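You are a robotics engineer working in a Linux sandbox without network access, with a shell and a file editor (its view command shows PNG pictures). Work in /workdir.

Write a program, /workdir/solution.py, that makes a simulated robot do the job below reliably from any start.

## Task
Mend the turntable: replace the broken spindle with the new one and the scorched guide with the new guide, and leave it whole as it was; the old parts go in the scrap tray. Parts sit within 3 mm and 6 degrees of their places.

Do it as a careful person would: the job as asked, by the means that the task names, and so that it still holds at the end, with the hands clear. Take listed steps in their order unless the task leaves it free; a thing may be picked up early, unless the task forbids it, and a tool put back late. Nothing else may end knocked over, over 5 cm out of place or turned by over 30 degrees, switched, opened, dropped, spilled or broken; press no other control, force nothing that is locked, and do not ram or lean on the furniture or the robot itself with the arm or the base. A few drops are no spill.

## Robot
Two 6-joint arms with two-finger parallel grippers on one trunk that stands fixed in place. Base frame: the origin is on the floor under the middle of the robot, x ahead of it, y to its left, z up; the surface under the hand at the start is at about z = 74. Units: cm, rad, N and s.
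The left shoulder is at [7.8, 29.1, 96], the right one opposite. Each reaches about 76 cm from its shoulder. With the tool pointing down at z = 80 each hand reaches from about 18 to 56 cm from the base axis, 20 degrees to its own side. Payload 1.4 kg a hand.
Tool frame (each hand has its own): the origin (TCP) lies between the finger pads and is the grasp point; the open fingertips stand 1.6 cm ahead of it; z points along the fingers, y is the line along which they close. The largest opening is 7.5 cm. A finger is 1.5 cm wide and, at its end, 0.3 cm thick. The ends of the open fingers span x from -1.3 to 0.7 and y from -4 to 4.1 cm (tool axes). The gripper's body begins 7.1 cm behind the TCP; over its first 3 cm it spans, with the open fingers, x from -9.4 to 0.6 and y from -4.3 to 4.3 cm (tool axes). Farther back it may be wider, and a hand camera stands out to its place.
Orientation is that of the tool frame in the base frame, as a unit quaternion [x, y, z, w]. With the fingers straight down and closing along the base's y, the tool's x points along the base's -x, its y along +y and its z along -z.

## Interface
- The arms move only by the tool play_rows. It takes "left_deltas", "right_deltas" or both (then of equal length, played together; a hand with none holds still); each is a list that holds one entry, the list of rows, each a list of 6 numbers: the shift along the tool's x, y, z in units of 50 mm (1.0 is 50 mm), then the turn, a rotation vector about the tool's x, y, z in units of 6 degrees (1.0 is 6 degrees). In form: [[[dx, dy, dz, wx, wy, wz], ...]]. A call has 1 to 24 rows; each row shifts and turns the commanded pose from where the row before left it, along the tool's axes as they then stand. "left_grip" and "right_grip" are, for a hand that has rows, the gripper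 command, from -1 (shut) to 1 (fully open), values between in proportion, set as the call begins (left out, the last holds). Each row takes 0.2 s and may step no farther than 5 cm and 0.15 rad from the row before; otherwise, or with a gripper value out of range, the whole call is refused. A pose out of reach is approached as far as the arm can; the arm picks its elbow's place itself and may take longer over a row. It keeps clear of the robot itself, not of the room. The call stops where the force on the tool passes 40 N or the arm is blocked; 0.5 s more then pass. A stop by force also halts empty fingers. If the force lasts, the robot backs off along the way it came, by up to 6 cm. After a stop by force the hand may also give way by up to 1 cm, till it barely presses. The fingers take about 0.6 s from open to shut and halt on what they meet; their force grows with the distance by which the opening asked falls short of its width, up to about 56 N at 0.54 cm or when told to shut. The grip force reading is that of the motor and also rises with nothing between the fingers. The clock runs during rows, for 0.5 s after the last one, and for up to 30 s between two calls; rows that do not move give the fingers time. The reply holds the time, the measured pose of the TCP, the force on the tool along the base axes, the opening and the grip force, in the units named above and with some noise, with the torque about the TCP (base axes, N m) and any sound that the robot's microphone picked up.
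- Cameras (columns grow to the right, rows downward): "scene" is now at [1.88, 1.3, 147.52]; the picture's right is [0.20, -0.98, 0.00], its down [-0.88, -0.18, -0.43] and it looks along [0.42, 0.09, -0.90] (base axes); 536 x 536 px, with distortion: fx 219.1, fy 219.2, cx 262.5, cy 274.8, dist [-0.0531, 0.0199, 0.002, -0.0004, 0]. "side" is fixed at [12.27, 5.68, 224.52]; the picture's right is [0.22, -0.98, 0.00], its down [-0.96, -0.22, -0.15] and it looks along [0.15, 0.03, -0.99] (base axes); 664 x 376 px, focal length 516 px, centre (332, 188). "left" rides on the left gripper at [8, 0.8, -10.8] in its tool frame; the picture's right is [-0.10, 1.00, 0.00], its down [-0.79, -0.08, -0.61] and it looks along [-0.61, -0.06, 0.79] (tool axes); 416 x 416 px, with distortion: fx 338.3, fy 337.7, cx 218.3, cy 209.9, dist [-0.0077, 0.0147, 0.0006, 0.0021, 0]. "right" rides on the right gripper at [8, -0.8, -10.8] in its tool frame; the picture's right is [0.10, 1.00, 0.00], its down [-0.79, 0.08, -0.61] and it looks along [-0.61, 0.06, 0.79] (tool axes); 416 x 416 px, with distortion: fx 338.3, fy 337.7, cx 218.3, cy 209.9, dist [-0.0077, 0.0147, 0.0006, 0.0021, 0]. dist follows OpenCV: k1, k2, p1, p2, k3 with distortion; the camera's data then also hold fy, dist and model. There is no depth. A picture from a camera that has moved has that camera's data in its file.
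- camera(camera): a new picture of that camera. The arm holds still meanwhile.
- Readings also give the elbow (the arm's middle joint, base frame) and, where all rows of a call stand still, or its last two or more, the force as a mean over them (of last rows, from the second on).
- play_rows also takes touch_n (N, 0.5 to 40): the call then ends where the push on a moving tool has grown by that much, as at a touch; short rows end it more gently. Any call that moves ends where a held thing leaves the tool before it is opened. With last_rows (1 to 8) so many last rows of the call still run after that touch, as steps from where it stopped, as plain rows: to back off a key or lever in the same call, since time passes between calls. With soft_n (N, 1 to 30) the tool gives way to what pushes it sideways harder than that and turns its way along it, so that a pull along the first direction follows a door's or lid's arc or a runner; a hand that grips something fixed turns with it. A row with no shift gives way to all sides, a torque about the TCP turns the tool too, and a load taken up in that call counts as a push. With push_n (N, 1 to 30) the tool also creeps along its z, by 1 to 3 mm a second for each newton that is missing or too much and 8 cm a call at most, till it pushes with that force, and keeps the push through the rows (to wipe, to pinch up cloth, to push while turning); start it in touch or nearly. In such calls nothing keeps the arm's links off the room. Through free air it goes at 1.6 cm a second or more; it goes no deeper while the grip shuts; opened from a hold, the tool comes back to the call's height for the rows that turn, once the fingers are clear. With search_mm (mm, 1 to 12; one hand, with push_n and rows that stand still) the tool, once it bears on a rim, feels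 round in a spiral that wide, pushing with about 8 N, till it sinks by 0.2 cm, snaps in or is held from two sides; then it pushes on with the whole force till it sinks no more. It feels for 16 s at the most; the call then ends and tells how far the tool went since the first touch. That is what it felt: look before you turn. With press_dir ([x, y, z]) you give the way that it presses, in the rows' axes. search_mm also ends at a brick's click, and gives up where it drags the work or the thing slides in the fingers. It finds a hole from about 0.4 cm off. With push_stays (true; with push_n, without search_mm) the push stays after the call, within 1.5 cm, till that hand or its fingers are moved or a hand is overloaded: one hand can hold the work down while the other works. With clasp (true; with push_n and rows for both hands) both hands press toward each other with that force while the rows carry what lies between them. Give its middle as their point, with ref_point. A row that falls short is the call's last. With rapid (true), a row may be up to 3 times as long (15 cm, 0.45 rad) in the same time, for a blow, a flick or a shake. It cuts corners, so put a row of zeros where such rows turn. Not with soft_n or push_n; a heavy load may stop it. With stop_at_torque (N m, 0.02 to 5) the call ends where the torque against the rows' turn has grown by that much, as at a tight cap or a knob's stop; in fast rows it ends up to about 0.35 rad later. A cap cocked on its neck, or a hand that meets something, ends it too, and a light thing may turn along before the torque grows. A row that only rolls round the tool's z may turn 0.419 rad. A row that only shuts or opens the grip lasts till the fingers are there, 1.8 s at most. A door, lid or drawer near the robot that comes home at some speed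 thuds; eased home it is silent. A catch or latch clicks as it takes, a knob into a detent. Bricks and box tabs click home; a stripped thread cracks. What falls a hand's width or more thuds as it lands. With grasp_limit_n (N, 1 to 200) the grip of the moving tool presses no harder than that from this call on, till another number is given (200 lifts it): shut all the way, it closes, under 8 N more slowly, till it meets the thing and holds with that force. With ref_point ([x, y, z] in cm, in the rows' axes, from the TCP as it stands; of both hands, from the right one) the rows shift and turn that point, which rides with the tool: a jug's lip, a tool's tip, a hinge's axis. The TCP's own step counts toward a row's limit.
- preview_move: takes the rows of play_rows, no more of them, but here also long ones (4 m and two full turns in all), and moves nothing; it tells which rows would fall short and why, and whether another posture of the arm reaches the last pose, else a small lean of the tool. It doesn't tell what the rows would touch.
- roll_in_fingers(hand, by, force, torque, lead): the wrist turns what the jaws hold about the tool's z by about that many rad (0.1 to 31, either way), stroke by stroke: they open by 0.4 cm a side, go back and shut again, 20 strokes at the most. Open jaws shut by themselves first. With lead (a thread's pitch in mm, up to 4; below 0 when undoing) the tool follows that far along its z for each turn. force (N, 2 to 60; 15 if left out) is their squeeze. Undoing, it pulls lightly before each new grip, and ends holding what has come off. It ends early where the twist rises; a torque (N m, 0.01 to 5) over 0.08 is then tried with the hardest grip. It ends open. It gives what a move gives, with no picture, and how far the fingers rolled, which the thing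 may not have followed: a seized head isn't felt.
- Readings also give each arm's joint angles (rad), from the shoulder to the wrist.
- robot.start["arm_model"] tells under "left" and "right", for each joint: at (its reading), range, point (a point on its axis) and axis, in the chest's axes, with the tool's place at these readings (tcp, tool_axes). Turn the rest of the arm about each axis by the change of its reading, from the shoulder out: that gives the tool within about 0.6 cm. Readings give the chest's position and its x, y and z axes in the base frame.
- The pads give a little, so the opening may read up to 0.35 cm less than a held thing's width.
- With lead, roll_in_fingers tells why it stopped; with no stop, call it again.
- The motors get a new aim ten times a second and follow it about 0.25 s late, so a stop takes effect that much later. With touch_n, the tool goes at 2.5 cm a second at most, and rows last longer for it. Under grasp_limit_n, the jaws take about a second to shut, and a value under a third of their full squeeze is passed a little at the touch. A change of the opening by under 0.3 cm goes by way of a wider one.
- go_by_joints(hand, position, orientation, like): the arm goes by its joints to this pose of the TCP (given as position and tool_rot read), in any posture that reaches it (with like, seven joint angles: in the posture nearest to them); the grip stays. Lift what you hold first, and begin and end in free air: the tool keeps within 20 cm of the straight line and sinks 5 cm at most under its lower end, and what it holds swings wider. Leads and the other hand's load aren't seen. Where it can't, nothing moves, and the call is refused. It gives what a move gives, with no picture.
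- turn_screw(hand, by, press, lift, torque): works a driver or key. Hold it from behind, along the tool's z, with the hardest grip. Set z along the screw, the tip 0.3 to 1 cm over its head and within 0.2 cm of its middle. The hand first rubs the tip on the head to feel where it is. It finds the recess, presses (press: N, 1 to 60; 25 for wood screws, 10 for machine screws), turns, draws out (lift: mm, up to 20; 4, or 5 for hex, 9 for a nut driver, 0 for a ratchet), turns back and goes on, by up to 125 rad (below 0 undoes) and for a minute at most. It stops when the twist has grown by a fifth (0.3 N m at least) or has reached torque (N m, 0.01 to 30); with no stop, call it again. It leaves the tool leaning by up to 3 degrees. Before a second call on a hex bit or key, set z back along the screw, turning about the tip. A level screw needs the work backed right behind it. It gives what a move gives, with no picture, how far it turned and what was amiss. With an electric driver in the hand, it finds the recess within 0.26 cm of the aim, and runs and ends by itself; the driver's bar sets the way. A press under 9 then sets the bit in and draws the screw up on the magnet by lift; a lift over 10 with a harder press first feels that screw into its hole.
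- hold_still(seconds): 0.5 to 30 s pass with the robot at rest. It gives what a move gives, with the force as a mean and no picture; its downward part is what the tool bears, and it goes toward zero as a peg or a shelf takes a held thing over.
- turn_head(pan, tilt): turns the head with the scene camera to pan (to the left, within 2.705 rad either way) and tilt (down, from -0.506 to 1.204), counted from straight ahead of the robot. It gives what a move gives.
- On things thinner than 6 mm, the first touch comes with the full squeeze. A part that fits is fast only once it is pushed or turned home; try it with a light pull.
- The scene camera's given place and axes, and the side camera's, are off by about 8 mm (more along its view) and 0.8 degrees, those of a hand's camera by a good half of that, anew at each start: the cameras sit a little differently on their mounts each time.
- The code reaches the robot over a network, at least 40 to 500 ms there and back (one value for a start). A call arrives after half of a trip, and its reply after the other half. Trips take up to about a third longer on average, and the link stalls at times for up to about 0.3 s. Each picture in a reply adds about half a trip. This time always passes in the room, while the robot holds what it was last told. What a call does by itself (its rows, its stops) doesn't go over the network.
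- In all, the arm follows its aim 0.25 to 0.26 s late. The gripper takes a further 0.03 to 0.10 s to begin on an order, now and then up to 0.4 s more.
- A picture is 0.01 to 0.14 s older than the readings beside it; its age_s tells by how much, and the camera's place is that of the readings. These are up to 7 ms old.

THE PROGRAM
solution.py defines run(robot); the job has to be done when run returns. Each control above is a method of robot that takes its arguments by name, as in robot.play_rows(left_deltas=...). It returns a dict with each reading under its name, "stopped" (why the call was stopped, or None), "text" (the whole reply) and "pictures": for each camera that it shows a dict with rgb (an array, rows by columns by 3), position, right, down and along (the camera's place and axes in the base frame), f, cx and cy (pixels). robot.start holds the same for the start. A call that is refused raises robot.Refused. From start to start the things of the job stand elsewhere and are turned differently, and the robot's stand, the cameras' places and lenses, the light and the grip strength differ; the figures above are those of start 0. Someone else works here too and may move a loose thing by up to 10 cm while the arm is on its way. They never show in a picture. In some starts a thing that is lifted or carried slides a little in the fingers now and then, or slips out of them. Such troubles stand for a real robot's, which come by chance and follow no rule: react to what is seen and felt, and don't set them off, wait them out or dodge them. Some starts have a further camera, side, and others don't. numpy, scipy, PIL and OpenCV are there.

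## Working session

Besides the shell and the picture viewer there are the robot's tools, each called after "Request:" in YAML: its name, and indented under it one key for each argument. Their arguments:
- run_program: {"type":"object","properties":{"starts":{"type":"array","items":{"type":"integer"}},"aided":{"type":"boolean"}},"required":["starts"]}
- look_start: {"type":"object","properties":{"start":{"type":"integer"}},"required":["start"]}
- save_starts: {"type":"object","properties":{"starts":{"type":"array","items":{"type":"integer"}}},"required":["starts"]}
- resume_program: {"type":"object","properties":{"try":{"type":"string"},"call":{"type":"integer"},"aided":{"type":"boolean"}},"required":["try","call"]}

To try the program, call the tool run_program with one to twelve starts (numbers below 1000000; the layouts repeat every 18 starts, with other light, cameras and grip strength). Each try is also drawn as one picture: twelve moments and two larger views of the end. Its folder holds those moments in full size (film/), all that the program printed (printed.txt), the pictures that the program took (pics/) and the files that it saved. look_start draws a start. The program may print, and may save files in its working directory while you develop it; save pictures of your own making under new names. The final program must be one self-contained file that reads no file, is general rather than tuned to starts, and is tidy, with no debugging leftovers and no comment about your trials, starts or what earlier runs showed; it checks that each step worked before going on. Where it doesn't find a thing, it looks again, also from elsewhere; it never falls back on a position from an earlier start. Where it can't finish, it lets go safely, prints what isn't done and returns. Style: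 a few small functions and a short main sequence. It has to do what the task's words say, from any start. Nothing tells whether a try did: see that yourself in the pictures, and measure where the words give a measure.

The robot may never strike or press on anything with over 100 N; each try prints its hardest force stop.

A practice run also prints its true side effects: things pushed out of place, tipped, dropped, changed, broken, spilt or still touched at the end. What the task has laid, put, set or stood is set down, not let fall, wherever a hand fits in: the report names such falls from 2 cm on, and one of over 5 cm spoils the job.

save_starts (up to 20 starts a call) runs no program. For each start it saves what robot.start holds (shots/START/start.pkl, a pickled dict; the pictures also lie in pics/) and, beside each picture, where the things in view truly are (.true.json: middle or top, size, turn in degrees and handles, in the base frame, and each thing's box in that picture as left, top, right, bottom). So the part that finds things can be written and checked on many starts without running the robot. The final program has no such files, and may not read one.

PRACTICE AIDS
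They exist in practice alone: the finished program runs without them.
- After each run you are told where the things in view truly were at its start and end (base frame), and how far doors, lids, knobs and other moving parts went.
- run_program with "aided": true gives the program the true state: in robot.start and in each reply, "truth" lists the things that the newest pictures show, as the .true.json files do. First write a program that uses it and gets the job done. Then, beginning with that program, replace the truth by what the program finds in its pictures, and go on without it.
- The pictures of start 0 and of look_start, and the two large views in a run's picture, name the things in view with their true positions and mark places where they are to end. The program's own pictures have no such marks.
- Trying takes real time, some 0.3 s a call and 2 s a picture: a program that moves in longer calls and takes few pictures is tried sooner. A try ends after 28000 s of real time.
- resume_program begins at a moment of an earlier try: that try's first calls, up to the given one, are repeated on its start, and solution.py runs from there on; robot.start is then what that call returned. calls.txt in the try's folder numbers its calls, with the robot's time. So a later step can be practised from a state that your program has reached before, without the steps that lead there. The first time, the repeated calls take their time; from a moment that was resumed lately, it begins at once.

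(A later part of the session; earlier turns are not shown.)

```bash
cd /workdir; ls; ls src dev runs; wc -l src/*; cat mk.py
```

```text
dev
mk.py
pics
runs
shots
solution.py
src
start0
v
dev:
aik.py
an1.py
an2.py
an3.py
ba1.pkl
ba1.py
ba2.pkl
ba2.py
ba3.py
ba4.py
ba5.py
bb.pkl
bb.py
bc.py
e.py
ed.py
fing.py
kin.py
mock.py
ov.py
pl1.py
rec.py
rp.py
sh.py
sp0.py
sp1.py
t.py
u.py
views.pkl
x1.py
x2.py
x3.py
x4.py
x_base.py
y0.py
y1.py
y2.py
y3.py
y4.py
y5.py
y6.py
y7.py
z0.py

runs:
002_start10
004_start0
005_start3
005_start6
005_start8
006_start18
007_start18
008_start18
009_start18
010_start18
011_start18
012_start14
012_start3
012_start5
012_start8
013_start3
014_start3
015_start3
016_start18
017_start18
018_start18
019_start18
020_start18
021_start18
022_start10
022_start6
023_start10
023_start18
023_start5
024_start18
024_start4
025_start18
026_start4
026_start8
027_start4
027_start8
028_start4
029_start4
030_start4
030_start8

src:
0_head.py
a_geometry.py
b_fit.py
c_shapes.py
d_kinematics.py
e_belief.py
f_arm.py
g_bench.py
h_things.py
i_find.py
j_handle.py
k_main.py
   10 src/0_head.py
   87 src/a_geometry.py
  221 src/b_fit.py
   87 src/c_shapes.py
   54 src/d_kinematics.py
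  104 src/e_belief.py
  164 src/f_arm.py
  130 src/g_bench.py
  174 src/h_things.py
  113 src/i_find.py
  144 src/j_handle.py
  129 src/k_main.py
 1417 total
import sys,glob,pickle,zlib,base64
script=sys.argv[1];out=''.join(open(f).read() for f in sorted(glob.glob('/workdir/src/*.py')))
if script!='final':
    if len(sys.argv)>2:
        out+='CALL0=%s\n'%sys.argv[3]
        f=glob.glob('/workdir/runs/%s*/snaps.pkl'%sys.argv[2])
        if f: out+='SNAP=%r\n'%base64.b64encode(zlib.compress(pickle.load(open(sorted(f)[0],'rb'))[int(sys.argv[3])]))
    out+=''.join(open('/workdir/dev/%s.py'%n).read() for n in ['rec']+script.split('+'))
open('/workdir/solution.py','w').write(out);compile(out,'solution.py','exec')
```

```bash
cd /workdir; cat src/0_head.py src/a_geometry.py src/b_fit.py
```

```text
from collections import namedtuple
from contextlib import suppress
from functools import lru_cache, partial
from itertools import cycle, islice, product

import cv2
import numpy as np
from scipy.spatial.distance import cdist
from scipy.spatial.transform import Rotation

# ---------------------------------------------------------------- poses (cm, rad)

UP = np.array([0.0, 0.0, 1.0])
FINGERS_DOWN = np.diag([-1.0, 1.0, -1.0, 1.0])
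inv = np.linalg.inv
norm = np.linalg.norm
rad = np.radians


def shift(*xyz):
    pose = np.eye(4)
    pose[:3, 3] = np.hstack(xyz)
    return pose


def up(height):
    return shift(0, 0, height)


def turn(axis, angle):
    return from_twist(np.r_[0, 0, 0, np.eye(3)["xyz".index(axis)] * angle])


def from_twist(twist):
    """The pose of a shift (first three numbers) and a rotation vector (last three)."""
    pose = shift(twist[:3])
    pose[:3, :3] = cv2.Rodrigues(np.array(twist[3:], float))[0]
    return pose


def to_twist(pose):
    return np.r_[pose[:3, 3], Rotation.from_matrix(pose[:3, :3]).as_rotvec()]


def apply(pose, points):
    return np.asarray(points, float) @ pose[:3, :3].T + pose[:3, 3]


def between(start, end, share):
    return start @ from_twist(to_twist(inv(start) @ end) * share)


def near(pose, other, cm, degrees):
    error = to_twist(inv(pose) @ other)
    return norm(error[:3]) < cm and norm(error[3:]) < rad(degrees)


def spins(pose, *degrees):
    """The pose turned about the vertical by each angle of a range."""
    return [shift(pose[:3, 3]) @ turn("z", rad(angle)) @ shift(-pose[:3, 3]) @ pose for angle in range(*degrees)]


def adjoint(pose):
    """Maps a small twist in the pose's own frame to the frame in which the pose is given."""
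    rotation = pose[:3, :3]
    return np.block([[rotation, np.cross(pose[:3, 3], rotation.T).T], [np.zeros((3, 3)), rotation]])


def spread(cm, degrees):
    """Covariance of a twist; each argument is one standard deviation or one for each axis."""
    return np.diag(np.r_[np.ones(3) * cm, np.ones(3) * rad(degrees)] ** 2)


def wrap(angle, period=2 * np.pi):
    return (angle + period / 2) % period - period / 2


def heading(vector):
    return np.arctan2(vector[1], vector[0])


def tilt(pose):
    return np.arccos(np.clip(pose[2, 2], -1, 1))


def yaw(pose):
    return np.arctan2(pose[1, 0] - pose[0, 1], pose[0, 0] + pose[1, 1])


def levelled(pose):
    return shift(pose[:3, 3]) @ turn("z", yaw(pose))


def circle(radius, z, count=72, start=0.0, end=2 * np.pi):
    angles = np.linspace(start, end, count + 1)
    return np.c_[radius * np.cos(angles), radius * np.sin(angles), np.full(count + 1, z)]

# ---------------------------------------------------------------- pictures and outline fitting

BRIGHT, PALE, RED, DARK, ANY = range(5)
EDGE_NOISE = 1.5
Outline = namedtuple("Outline", "points tangents channels")
Fit = namedtuple("Fit", "pose covariance information share count")


def outline(corners, channel, step=0.5):
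    """Edge samples along a path whose left side, as the camera sees it, is higher in the channel."""
    corners = np.array(corners, float)
    sides = np.diff(corners, axis=0)
    lengths = norm(sides, axis=1)
    counts = np.maximum(1, np.round(lengths / step).astype(int))
    which = np.repeat(np.arange(len(sides)), counts)
    shares = (np.cumsum(counts)[which] - np.arange(len(which)) - 0.5) / counts[which]
    return Outline(corners[which] + shares[:, None] * sides[which], sides[which] / lengths[which, None],
                   np.full(len(which), channel))


def joined(*outlines):
    return Outline(*map(np.concatenate, zip(*outlines)))


def only(edges, keep):
    return Outline(*(field[keep] for field in edges))


def sample(image, pixels):
    if not pixels.size:
        return np.zeros(pixels.shape[:2] + image.shape[2:], np.float32)
    return cv2.remap(image, pixels.astype(np.float32), None, cv2.INTER_LINEAR, borderMode=cv2.BORDER_REPLICATE)


def strength(difference):
    """A difference of colours counts whichever way it goes."""
    return norm(difference, axis=2) if difference.ndim == 3 else difference


def silhouette(eye, pieces, channel, step, hiding=()):
    """The outline of convex pieces as seen from the eye, but for what other pieces hide or touch."""
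    ahead = -eye / norm(eye)
    right = np.cross(ahead, np.eye(3)[np.abs(ahead).argmin()])
    axes = np.array([right, np.cross(ahead, right)]).T / norm(right)

    def flat(points):
        return (points - eye) @ axes / np.maximum((points - eye) @ ahead, 0.5)[:, None]

    scale = 190 / np.abs(flat(np.concatenate([*pieces, *hiding]))).max()
    filled, outlines = np.zeros((400, 400), np.uint8), []
    for piece in [*pieces, *hiding]:
        corners = np.round(16 * (200 + scale * flat(piece))).astype(np.int32)
        hull = cv2.convexHull(corners, clockwise=True, returnPoints=False)[:, 0]
        cv2.fillConvexPoly(filled, corners[hull], 1, shift=4)
        outlines.append(outline(piece[np.r_[hull, hull[0]]], channel, step))
    edges = joined(*outlines[:len(pieces)])
    along = flat(edges.points + 0.01 * edges.tangents) - flat(edges.points)
    outward = np.c_[-along[:, 1], along[:, 0]] / (norm(along, axis=1, keepdims=True) + 1e-12)
    columns, rows = np.round(200 + scale * flat(edges.points) + 3 * outward).astype(int).T
    return only(edges, filled[rows, columns] == 0)


class Picture:
    """One camera picture, with the camera's pose and a mask of what the hand leaves free."""

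    def __init__(self, shot, camera=None):
        self.camera = camera
        self.rgb = np.asarray(shot["rgb"], np.float32)
        self.focal = np.array([shot["f"], shot.get("fy", shot["f"])])
        self.centre = np.array([shot["cx"], shot["cy"]])
        self.distortion = np.array(shot.get("dist", np.zeros(5)), float)
        self.pose = shift(shot["position"])
        self.pose[:3, :3] = Rotation.from_matrix(np.c_[shot["right"], shot["down"], shot["along"]]).as_matrix()
        self.free = np.zeros(self.rgb.shape[:2], np.float32)
        self.free[3:-3, 3:-3] = 1
        smooth = cv2.GaussianBlur(self.rgb, (0, 0), 0.7) / 128
        red, green, blue = cv2.split(smooth)
        self.channels = {BRIGHT: smooth.mean(2), PALE: blue, RED: np.log((red + 0.1) / (green + 0.1)), DARK: -red,
                         ANY: 0.6 * smooth}

    def pixels(self, points):
        """Where points given in the camera's frame appear."""
        depth = np.maximum(points[..., 2], 0.5)
        x, y = np.clip(points[..., 0] / depth, -3, 3), np.clip(points[..., 1] / depth, -3, 3)
        k1, k2, p1, p2, k3 = self.distortion
        r2 = np.minimum(x * x + y * y, 3.5)
        gain = 1 + r2 * (k1 + r2 * (k2 + r2 * k3))
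        u = x * gain + 2 * p1 * x * y + p2 * (r2 + 2 * x * x)
        v = y * gain + 2 * p2 * x * y + p1 * (r2 + 2 * y * y)
        return np.stack([u, v], -1) * self.focal + self.centre

    def locate(self, points):
        """Where points of the room appear."""
        return self.pixels(apply(inv(self.camera.pose), points))

    def trace(self, pose, edges):
        """Pixels and normals of an outline whose pose is given in the camera's frame."""
        pixels = self.pixels(apply(pose, edges.points))
        along = self.pixels(apply(pose, edges.points + 0.05 * edges.tangents)) - pixels
        along /= norm(along, axis=1, keepdims=True) + 1e-9
        return pixels, np.c_[along[:, 1], -along[:, 0]]

    def motion(self, pose, edges, basis):
        """Pixel motion of each edge sample for each twist of the basis."""
        pixels = self.pixels(apply(pose, edges.points))
        moved = [self.pixels(apply(pose @ from_twist(1e-3 * twist), edges.points)) for twist in basis.T]
        return (np.stack(moved, -1) - pixels[..., None]) / 1e-3

    def contrast(self, edges, pixels, normals, width):
        """Rise across the edges; pixels holds one row of places for each edge sample."""
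        rise = np.zeros(pixels.shape[:2], np.float32)
        for channel in np.unique(edges.channels):
            rows = edges.channels == channel
            image, step = self.channels[channel], width * normals[rows, None]
            rise[rows] = strength(sample(image, pixels[rows] + step) - sample(image, pixels[rows] - step))
        return rise


def search_outline(picture, pose, basis, edges, free, clear):
    """Coarse search: draws twists from the prior and keeps narrowing them to those that match best."""
    pixels, normals = picture.trace(pose, edges)
    keep = np.flatnonzero((np.abs(pixels - picture.centre) < 1.25 * picture.centre).all(1))
    if len(keep) < 8:
        return np.zeros(6)
    keep = keep[::1 + len(keep) // 160]
    edges, pixels, normals = only(edges, keep), pixels[keep], normals[keep]
    motion = picture.motion(pose, edges, basis)
    sizes, ways = np.linalg.eigh(np.einsum("nik,nil->kl", motion, motion) / len(keep))
    sizes = np.sqrt(np.maximum(sizes, 1e-9))
    random = np.random.default_rng(0)
    tries = random.normal(size=(1500, 6)) * 1.2
    for width in np.geomspace(np.clip(sizes.max() / 3, 2, 9), 1.5, 5):
        places = pixels[:, None] + (motion @ tries.T).transpose(0, 2, 1)
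        match = np.tanh(picture.contrast(edges, places, normals, width) / (3 * clear))
        seen = sample(free, places)
        score = (match * seen + 0.35 * (1 - seen)).mean(0) - 0.002 * (tries ** 2).sum(1)
        best = tries[np.argsort(-score)[:30]]
        jitter = random.normal(size=(900, 6)) * np.minimum(0.5, 0.6 * width / sizes) @ ways.T
        tries = np.r_[best, np.repeat(best, 30, 0) + jitter]
    return best[0]


def match_edges(picture, edges, pixels, normals, reach, free, clear):
    """For each edge sample: the distance to the likeliest edge within reach, whether it is seen and found."""
    offsets = np.arange(-reach, reach + 0.1, 0.5)
    places = pixels[:, None] + offsets[:, None] * normals[:, None]
    along = np.c_[-normals[:, 1], normals[:, 0]][:, None]
    rise = np.mean([picture.contrast(edges, places + k * along, normals, 1.0) for k in (-1.5, 0, 1.5)], 0)
    before, here, after = rise[:, :-2], rise[:, 1:-1], rise[:, 2:]
    peaks = (here > before) & (here >= after) & (here > clear) & (sample(free, places)[:, 1:-1] > 0.5)
    score = peaks * np.sqrt(np.abs(here)) * np.exp(-(offsets[1:-1] / reach) ** 2)
    best = np.arange(len(pixels)), score.argmax(1)
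    bend = np.minimum(before[best] - 2 * here[best] + after[best], -1e-9)
    distance = offsets[1:-1][best[1]] + np.clip(0.25 * (before[best] - after[best]) / bend, -0.5, 0.5)
    seen = sample(free, pixels[None])[0] > 0.5
    return distance, seen, seen & peaks[best]


def fit_outline(picture, pose, covariance, shape, free, clear=0.04):
    """Refines a pose (camera frame) of a shape, which gives its outline for a place of the eye."""
    values, vectors = np.linalg.eigh(covariance)
    basis = vectors * np.sqrt(np.maximum(values, 1e-12))
    state = search_outline(picture, pose, basis, shape(inv(pose)[:3, 3]), free, clear)
    for reach in (6, 4, 3, 2.5, 2, 2):
        now = pose @ from_twist(basis @ state)
        edges = shape(inv(now)[:3, 3])
        pixels, normals = picture.trace(now, edges)
        distance, seen, found = match_edges(picture, edges, pixels, normals, reach, free, clear)
        slopes = np.einsum("ni,nik->nk", normals, picture.motion(now, edges, basis))
        step = np.zeros(6)
        for _ in range(4):
            weights = found / (1 + ((distance - slopes @ step) / (0.35 * reach)) ** 2) / EDGE_NOISE ** 2
            information = (slopes.T * weights) @ slopes
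            step = np.linalg.solve(information + np.eye(6), (slopes.T * weights) @ distance - state)
        state = state + step
    good = found & (np.abs(distance - slopes @ step) < 1.2)
    return Fit(pose @ from_twist(basis @ state), basis @ inv(information + np.eye(6)) @ basis.T,
               inv(basis).T @ information @ inv(basis), good.sum() / max(seen.sum(), 1), int(good.sum()))


def level_grid(centre, reach, cell):
    """Points of a level square; rows run along x and columns along y."""
    steps = np.arange(-round(reach / cell), round(reach / cell) + 1) * cell
    return centre + np.stack(np.meshgrid(steps, steps, 0, indexing="ij"), -1)[:, :, 0]


def likely_poses(picture, free, shape, rests, centre, reach, cell):
    """Slides the outline of each resting pose over a level plane; gives the poses that match best."""
    eye = picture.camera.pose[:3, 3]
    rests = [shift(centre[:2], 0) @ rest for rest in rests]
    outlines = [shape(apply(inv(rest), eye)) for rest in rests]
    margin = int((max(norm(edges.points, axis=1).max() for edges in outlines) + 3) / cell)
    grid = level_grid(centre, reach + margin * cell, cell)
    pixels, size = picture.locate(grid), len(grid) - 2 * margin
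    seen = cv2.erode(sample(free, pixels), np.ones((3, 3)))

    @lru_cache(None)
    def response(channel, way):
        image = cv2.GaussianBlur(sample(picture.channels[channel], pixels), (0, 0), 0.6)
        rise = np.cos(way) * cv2.Sobel(image, -1, 0, 1) + np.sin(way) * cv2.Sobel(image, -1, 1, 0)
        return np.tanh(strength(rise) / 0.6).astype(np.float32) * seen + 0.25 * (1 - seen)

    def on_plane(points):
        return (eye + (points - eye) * (centre[2] - eye[2]) / (points[:, 2:] - eye[2]) - centre)[:, :2] / cell

    scores = np.zeros((len(rests), size, size), np.float32)
    for score, rest, edges in zip(scores, rests, outlines):
        places = on_plane(apply(rest, edges.points))
        along = on_plane(apply(rest, edges.points + 0.05 * edges.tangents)) - places
        ways = np.round(heading(along.T) / rad(15) + 6) % 24 * rad(15)
        for (i, j), channel, way in zip(np.clip(np.round(places) + margin, 0, 2 * margin).astype(int),
                                        edges.channels, ways):
            score += response(channel, way)[i:i + size, j:j + size]
        score /= len(places)
    poses = []
    for _ in range(4):
        k, i, j = np.unravel_index(scores.argmax(), scores.shape)
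        poses.append(shift(grid[i + margin, j + margin] - centre) @ rests[k])
        scores[max(k - 2, 0):k + 3, max(i - 5, 0):i + 6, max(j - 5, 0):j + 6] = -1
    return poses
```

```bash
cd /workdir; cat src/c_shapes.py src/d_kinematics.py src/e_belief.py src/f_arm.py
```

```text
# ---------------------------------------------------------------- shapes

TABLE_Z = 74.0
FINGER_OUTLINE = np.array([[0.69, 2.16, -4.7], [0.69, 0.75, -1.32], [0.68, 0.27, 1.39], [0.66, 0.01, 1.38],
                           [-0.39, 0.0, 1.38], [-1.69, 0.01, 0.01], [-3.06, 0.1, -1.54]])
FINGER_HULLS = (np.r_[FINGER_OUTLINE[1:6], [[0.7, 0, -1.3]]],
                np.array([[0.7, 0.75, -1.3], [0.7, 0, -1.3], [-1.7, 0, 0], [0.7, 2.6, -5.6], [0.7, 2.6, -7.5],
                          [0.7, 0, -7.5], [-6, 0.1, -4.3], [-9, 0.3, -7.5]]))
PALM_HULL = np.array([[x, y, z] for x in (-9.4, 1.0) for y in (-9, 9) for z in (-6.3, -10)])


def finger_outline(opening):
    path = FINGER_OUTLINE + [0, opening / 2, 0]
    return joined(outline(path[::-1], BRIGHT, 0.12), outline(path * [1, -1, 1], BRIGHT, 0.12))


def prism(points, depth):
    return np.r_[points, points - depth * UP]


def three(piece):
    return [apply(turn("z", rad(angle)), piece) for angle in (0, 120, 240)]


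def blank(mask, picture, points, margin=3):
    """Clears the part of the mask that the hull of the points (camera frame) covers."""
    hull = cv2.convexHull(np.round(picture.pixels(points)).astype(np.int32))
    cv2.fillConvexPoly(mask, hull, 0)
    cv2.polylines(mask, [hull], True, 0, 2 * margin + 1)


def blank_hand(mask, picture, tool, opening, margin=3):
    blank(mask, picture, apply(tool, PALM_HULL), margin)
    blank_fingers(mask, picture, tool, opening, margin)


def blank_fingers(mask, picture, tool, opening, margin):
    for hull in FINGER_HULLS:
        for side in (1, -1):
            blank(mask, picture, apply(tool, (hull + [0, opening / 2, 0]) * [1, side, 1]), margin)


# ---------------------------------------------------------------- solids

Solid = namedtuple("Solid", "middle half rounding")


def box(x, y, z):
    return Solid(np.mean([x, y, z], 1), np.ptp([x, y, z], 1) / 2, 0.0)


def cylinder(radius, z):
    return box((0, 0), (0, 0), z)._replace(rounding=radius)


def distances(solids, points):
    """From each point to the nearest of the solids."""
    middles, halves, roundings = map(np.array, zip(*solids))
    x, y, z = (np.abs(points[:, None] - middles) - halves).transpose(2, 0, 1)
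    level = np.hypot(np.maximum(x, 0), np.maximum(y, 0)) + np.minimum(np.maximum(x, y), 0) - roundings
    return (np.hypot(np.maximum(level, 0), np.maximum(z, 0)) + np.minimum(np.maximum(level, z), 0)).min(1)


def corners(solid):
    ways = circle(1, 0, 24, 0.1, 0.1 + 2 * np.pi)
    return prism(solid.middle + np.sign(ways + UP) * solid.half + solid.rounding * ways, 2 * solid.half[2])


def balls(points, radius):
    return np.c_[points, np.full(len(points), radius)]


def placed(pose, some_balls):
    return np.c_[apply(pose, some_balls[:, :3]), some_balls[:, 3]]


def hand_balls(opening):
    finger = FINGER_BALLS + [0, opening / 2, 0, 0]
    return np.r_[finger, finger * [1, -1, 1, 1], BODY_BALLS]


FINGER_BALLS = np.linspace([[0.6, 0.15, 1.25, 0.15], [0.5, 0.4, -1.3, 0.4], [-0.35, 0.15, 1.25, 0.15], [-2.7, 0.3, -1.4, 0.3]],
                           [[0.5, 0.4, -1.3, 0.4], [0, 1.5, -7, 1.5], [-2.7, 0.3, -1.4, 0.3], [-8, 0.5, -7, 0.8]], 6).reshape(-1, 4)
BODY_BALLS = np.r_[balls([[x, y, -9.5] for x in (-7.5, -4.4, -1.3) for y in (-4.5, -1.5, 1.5, 4.5)], 2.6),
                   balls([[-4.4, 0, z] for z in (-14, -17, -20)], 4.2), [[3, 0, -12.5, 1.5], [8.8, 0, -11.8, 2.8]]]
FOREARM_RADIUS = 5.0
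ROBOT_SOLIDS = (box((-20, 15), (-45, 45), (85, 92.5)), box((-20, 13), (-40, 40), (90, 160)))

# ---------------------------------------------------------------- arm kinematics

SHOULDERS = {"left": np.array([6.0, 30.0, 96.0]), "right": np.array([6.0, -30.0, 96.0])}
JOINT_AXES = "zyyyxz"
LINKS = np.array([[2, 0, 0], [0, 0, 26.4], [-6, 0, 24.5], [0, 0, 7.4], [0, 0, 0], [4.4, 0, 16.63]])
LINK_WEIGHTS = np.array([0.0, 14.0, 10.0, 6.0, 3.0, 7.0])
JOINT_RANGES = np.array([[-2.5, -1.53, 0.6, -1.535, -1.53, -2.055], [2.5, 2.05, 3.05, 1.535, 1.53, 2.055]])


def joint_frames(angles):
    """The frames of the six joints and of the tool, seen from the shoulder."""
    frames = [np.eye(4)]
    for axis, angle, link in zip(JOINT_AXES, angles, LINKS):
        frames[-1] = frames[-1] @ turn(axis, angle)
        frames.append(frames[-1] @ shift(link))
    return np.array(frames)


def joint_angles(tool):
    """Joint angles for a tool pose seen from the shoulder; past its reach the arm comes out stretched."""
    wrist = apply(tool, -LINKS[5])
    swing = heading(wrist)
    x, y, z = (turn("z", -swing) @ tool)[:3, :3].T
    pitch = np.arctan2(z[0], z[2]) % (2 * np.pi)
    up = np.array([-np.cos(pitch), 0, np.sin(pitch)])
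    out = norm(wrist[:2]) - LINKS[0, 0] - LINKS[3, 2] * np.sin(pitch)
    high = wrist[2] - LINKS[3, 2] * np.cos(pitch)
    upper, lower, span = norm(LINKS[1]), norm(LINKS[2]), np.hypot(out, high)
    cosines = np.array([upper ** 2 + span ** 2 - lower ** 2, span ** 2 - upper ** 2 - lower ** 2])
    lift, bend = np.arccos(np.clip(cosines / (2 * upper * np.array([span, lower])), -1, 1))
    shoulder, elbow = np.arctan2(out, high) - lift, bend - np.arctan2(LINKS[2, 0], LINKS[2, 2])
    return np.array([swing, shoulder, elbow, pitch - shoulder - elbow, -np.arcsin(np.clip(z[1], -1, 1)),
                     np.arctan2(y @ up, -x @ up)])


def joint_room(angles):
    return min((angles - JOINT_RANGES[0]).min(), (JOINT_RANGES[1] - angles).min())


def joint_twists(frames):
    """The twist that each joint gives, as columns, in the frame in which the frames are given."""
    axes = frames[np.arange(6), :3, ["xyz".index(axis) for axis in JOINT_AXES]]
    return np.c_[np.cross(frames[:6, :3, 3], axes), axes].T


def weight_torques(frames, point, weight):
    """Joint torques (N m) from a weight (N) at a point."""
    return joint_twists(frames).T @ np.r_[-UP, np.cross(point, -UP)] * weight / 100


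def own_torques(frames):
    middles = (frames[:-1, :3, 3] + frames[1:, :3, 3]) / 2
    return sum(weight_torques(frames, middles[i], LINK_WEIGHTS[i]) * (np.arange(6) <= i) for i in range(6))

# ---------------------------------------------------------------- what is known, and how well

class Belief:
    """One Kalman filter over the arms' errors and the poses of all things."""

    def __init__(self):
        self.mean, self.covariance = np.zeros(0), np.zeros((0, 0))

    def update(self, slopes, prior, change, posterior):
        gain = self.covariance @ slopes.T @ inv(prior)
        self.mean += gain @ change
        self.covariance -= gain @ (prior - posterior) @ gain.T
        self.covariance = (self.covariance + self.covariance.T) / 2


class Unknown:
    """Six numbers of the belief, which may stand for the error of a pose."""

    def __init__(self, belief, pose, covariance):
        self.belief, self.index = belief, slice(len(belief.mean), len(belief.mean) + 6)
        belief.mean, belief.covariance = np.pad(belief.mean, (0, 6)), np.pad(belief.covariance, (0, 6))
        self.reset(pose, covariance)

    def reset(self, pose, covariance):
        self.anchor = pose
        self.loosen(covariance, keep=0.0)

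    def loosen(self, covariance, keep=1.0):
        self.belief.mean[self.index] *= keep
        self.belief.covariance[self.index] *= keep
        self.belief.covariance[:, self.index] *= keep
        self.belief.covariance[self.index, self.index] += covariance

    @property
    def value(self):
        return self.belief.mean[self.index]

    @property
    def local(self):
        return self.anchor @ from_twist(self.value)

    def columns(self, block):
        slopes = np.zeros((6, len(self.belief.mean)))
        slopes[:, self.index] = block
        return slopes


class Thing(Unknown):
    """A thing that rests in the room or rides in the hand of its holder."""
    solids, balls, share = (), np.zeros((0, 4)), 0.6

    def __init__(self, belief, name):
        super().__init__(belief, np.eye(4), spread(0, 0))
        self.name, self.holder, self.known = name, None, False

    def put(self, pose, covariance, holder=None):
        self.holder, self.known = holder, True
        self.reset(inv(holder.pose) @ pose if holder else pose, covariance)

    def shapes(self):
        """Functions that give the outline for a place of the eye, to be tried in turn."""
        return (self.shape,)

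    def orient(self, picture):
        """Settles how the thing is turned where its outline leaves that open."""
        return True

    def spin(self, angle):
        """Turns the thing's frame about its axis and keeps what is known of its place."""
        change, belief = adjoint(turn("z", -angle)), self.belief
        self.anchor = self.anchor @ turn("z", angle)
        belief.mean[self.index] = change @ self.value
        belief.covariance[self.index] = change @ belief.covariance[self.index]
        belief.covariance[:, self.index] = belief.covariance[:, self.index] @ change.T

    @property
    def pose(self):
        return self.holder.pose @ self.local if self.holder else self.local

    @property
    def point(self):
        return self.pose[:3, 3]

    def slopes(self):
        return self.columns(adjoint(self.pose)) + (self.holder.slopes() if self.holder else 0)


def measure(picture, thing, shape, free):
    """Fits an outline near where the thing is believed to be; gives the fit and the filter's update."""
    slopes = adjoint(inv(thing.pose)) @ (thing.slopes() - picture.camera.slopes())
    prior = slopes @ thing.belief.covariance @ slopes.T + spread(0.02, 0.1)
    expected = inv(picture.camera.pose) @ thing.pose
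    fit = fit_outline(picture, expected, prior, shape, free)
    return fit, (slopes, prior, to_twist(inv(expected) @ fit.pose), fit.covariance)


def observe(picture, thing, shape, free):
    """Takes the picture into the belief if it shows the thing about where it should be."""
    fit, (slopes, prior, change, posterior) = measure(picture, thing, shape, free)
    seen = fit.share > thing.share and fit.count > 20 and change @ inv(prior) @ change < 35
    if seen:
        thing.belief.update(slopes, prior, change, posterior)
    return seen

# ---------------------------------------------------------------- one arm

STIFFNESS = np.array([80.0, 80.0, 80.0, 35.0, 12.0, 10.0])
FRICTION = np.array([4.0, 3.6, 3.6, 11.6, 11.0, 11.0]) / 1000
UNREAD_SAG = rad([0.0, 0.04, 0.0, 0.34, 0.6, 0.6])
PLAY = rad([0.1, 0.0, 0.0, 0.0, 0.0, 0.1])
FULL_OPENING = 7.5
NO_LOAD = (np.zeros(3), 0.0)
STILL = [[0.0] * 6] * 2


def sweep(start, goal, step):
    """Tool poses seen from the shoulder: round the shoulder, tipping no more than start and goal differ."""
    first, last = joint_angles(start), joint_angles(goal)
    swing = wrap(heading(goal[:3, 3]) - heading(start[:3, 3]))
    spin = last[0] - first[0] - last[5] + first[5]
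    spin += wrap(yaw(goal @ inv(start)) - spin)
    unswung, unspun = apply(turn("z", -swing), goal[:3, 3]), turn("z", -spin) @ goal
    count = int(np.ceil(max(norm(goal[:3, 3] - start[:3, 3]), 28 * np.abs(last - first).max(), 1e-6) / step))
    poses = []
    for share in np.arange(1, count + 1) / count:
        poses.append(turn("z", share * spin) @ between(start, unspun, share))
        poses[-1][:3, 3] = apply(turn("z", share * swing), start[:3, 3] + share * (unswung - start[:3, 3]))
    return poses


def chord(start, goal, bow):
    """A sweep along the straight line, bowed ahead by so much."""
    poses = sweep(start, goal, 9.0)
    for share, pose in zip(np.linspace(0, 1, len(poses) + 1)[1:], poses):
        pose[:3, 3] = start[:3, 3] + share * (goal[:3, 3] - start[:3, 3]) + [bow * np.sin(np.pi * share), 0, 0]
    return poses


def rows_between(start, goal, pace=1.0):
    twist = to_twist(inv(start) @ goal)
    count = int(np.ceil(max(norm(twist[:3]) / 4.8, norm(twist[3:]) / 0.145, 1e-6) / pace))
    moves = Rotation.from_rotvec(-np.outer(np.arange(count) / count, twist[3:])).apply(twist[:3])
    return [(np.r_[move / 5, twist[3:] / rad(6)] / count).round(6).tolist() for move in moves]


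class Arm:
    """Moves the tool to true poses: it allows for the joints' friction, sag and false readings."""

    def __init__(self, robot, belief, side):
        self.robot, self.side = robot, side
        self.outward = np.sign(SHOULDERS[side][1])
        lean = np.r_[0, 0, -0.15, rad([-0.38 * self.outward, -0.83, 0])]
        self.shoulder = Unknown(belief, shift(SHOULDERS[side]) @ from_twist(lean), spread([0.5, 0.4, 0.3], 0.3))
        self.offsets = Unknown(belief, np.eye(4), np.diag(rad([0.7, 0.9, 0.7, 1.8, 1.5, 2.8]) ** 2))
        self.offsets.value[:] = rad([0, 0.55, 0.15, 0, 0, 0])
        self.stray = Unknown(belief, np.eye(4), spread(0.1, 0.2))
        self.slack, self.trim, self.load = np.zeros(6), np.zeros(6), NO_LOAD
        self.command = self.reading = self.tool_reading(robot.start)
        self.angles = joint_angles(self.reading)
        self.opening, self.heard = robot.start[side + "_grip_width"], ""
        self.mount = inv(shift(SHOULDERS[side]) @ self.reading) @ Picture(robot.start["pictures"][side]).pose
        self.camera = Thing(belief, "camera")
        self.camera.put(self.pose @ self.mount, spread([0.28, 0.28, 0.55], 0.45), self)
        self.fingers = Thing(belief, "fingers")
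        self.fingers.put(self.pose, spread(0.01, 0.05), self)

    def tool_reading(self, reply):
        tool = shift(reply[self.side + "_position"] - SHOULDERS[self.side])
        tool[:3, :3] = Rotation.from_quat(reply[self.side + "_tool_rot"]).as_matrix()
        return tool

    def note(self, reading):
        angles = joint_angles(reading)
        keep = np.exp(-norm(angles - self.angles) / 0.8)
        self.stray.loosen((1 - keep ** 2) * spread(0.1, 0.2), keep)
        self.slack = np.clip(self.slack + self.angles - angles, -PLAY, PLAY)
        self.reading, self.angles = reading, angles

    def torques(self, angles):
        """Joint torques from the arm's own weight and from its load."""
        frames = joint_frames(angles)
        return own_torques(frames), weight_torques(frames, apply(frames[-1], self.load[0]), self.load[1])

    def unread(self, angles):
        return self.offsets.value + self.slack + UNREAD_SAG * sum(self.torques(angles))

    @property
    def frames(self):
        return self.shoulder.local @ joint_frames(self.angles + self.unread(self.angles))

    @property
    def pose(self):
        return self.frames[-1] @ self.stray.local

    def slopes(self):
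        return (self.shoulder.columns(adjoint(self.shoulder.local)) + self.stray.columns(adjoint(self.pose))
                + self.offsets.columns(joint_twists(self.frames)))

    def from_shoulder(self, pose):
        return inv(self.shoulder.local) @ pose @ inv(self.stray.local)

    def in_room(self, tool):
        return self.shoulder.local @ tool @ self.stray.local

    def room(self, pose):
        """How far the joints stay from their limits at this pose."""
        return joint_room(joint_angles(self.from_shoulder(pose)) - self.offsets.value)

    def call(self, rows, **options):
        reply = self.robot.play_rows(**{self.side + "_deltas": [rows]}, **options)
        self.note(self.tool_reading(reply))
        self.opening = reply[self.side + "_grip_width"]
        self.heard += reply.get("heard") or ""
        return not reply["stopped"] and "out of reach" not in reply["text"]

    def play(self, rows, **options):
        """Plays rows; tells whether they all ran to their end."""
        if all(self.call(rows[first:first + 24], **options) for first in range(0, len(rows), 24)):
            return True
        self.call(STILL)
        if self.opening < 0.1 or not self.load[1]:
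            self.load, self.trim = NO_LOAD, np.zeros(6)
        self.command = joint_frames(self.holding_aim(self.angles))[-1]
        return False

    def holding_aim(self, angles):
        own, load = self.torques(angles)
        return angles + self.trim - (load + 0.03 * own) / STIFFNESS

    def move(self, *goals, step=2.5, press=None, **options):
        """Goes through the goals; with press (N) it ends bearing down on whatever it meets."""
        stations = [self.from_shoulder(pose) for pose in (self.pose, *goals)]
        aims, before, lead = [], self.angles, np.zeros(6)
        for tool in sum((sweep(a, b, step) for a, b in zip(stations, stations[1:])), []):
            angles = joint_angles(tool)
            angles = angles - self.unread(angles)
            lead, before = np.clip(lead + (angles - before) / 0.003, -1, 1), angles
            rest = self.holding_aim(angles)
            aims.append(rest + lead * (FRICTION + PLAY + 0.15 * np.abs(sum(self.torques(angles))) / STIFFNESS))
        if press is None:
            aims += [aims[-1], aims[-1], rest]
        else:
            push = weight_torques(joint_frames(angles), tool[:3, 3], press) / STIFFNESS
            aims += list(aims[-1] + np.outer(np.linspace(0, 1, 3 + int(abs(press))), push))
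        commands = [joint_frames(np.clip(aim, *JOINT_RANGES))[-1] for aim in aims]
        rows = sum(map(rows_between, commands, commands[1:]), rows_between(self.command, commands[0], 0.2))
        self.command = commands[-1]
        done = self.play(rows, **options)
        if done and press is None and joint_room(angles) > 0.03:
            error = np.clip(angles - self.angles, -0.04, 0.04)
            self.trim = np.clip(self.trim + 0.8 * error - 0.55 * np.clip(error, -0.01, 0.01), -0.08, 0.08)
        return done

    def settle(self, goal, cm=0.15, degrees=1.0, tries=4, step=1.0):
        for _ in range(tries):
            if near(self.pose, goal, cm, degrees):
                return True
            self.move(goal, step=step)
        return False

    def grip(self, opening, force=200):
        self.play(STILL, grasp_limit_n=force, **{self.side + "_grip": 2 * opening / FULL_OPENING - 1})

    def look(self):
        picture = Picture(self.robot.camera(camera=self.side)["pictures"][self.side], self.camera)
        self.note(shift(-SHOULDERS[self.side]) @ picture.pose @ inv(self.mount))
        return picture
```

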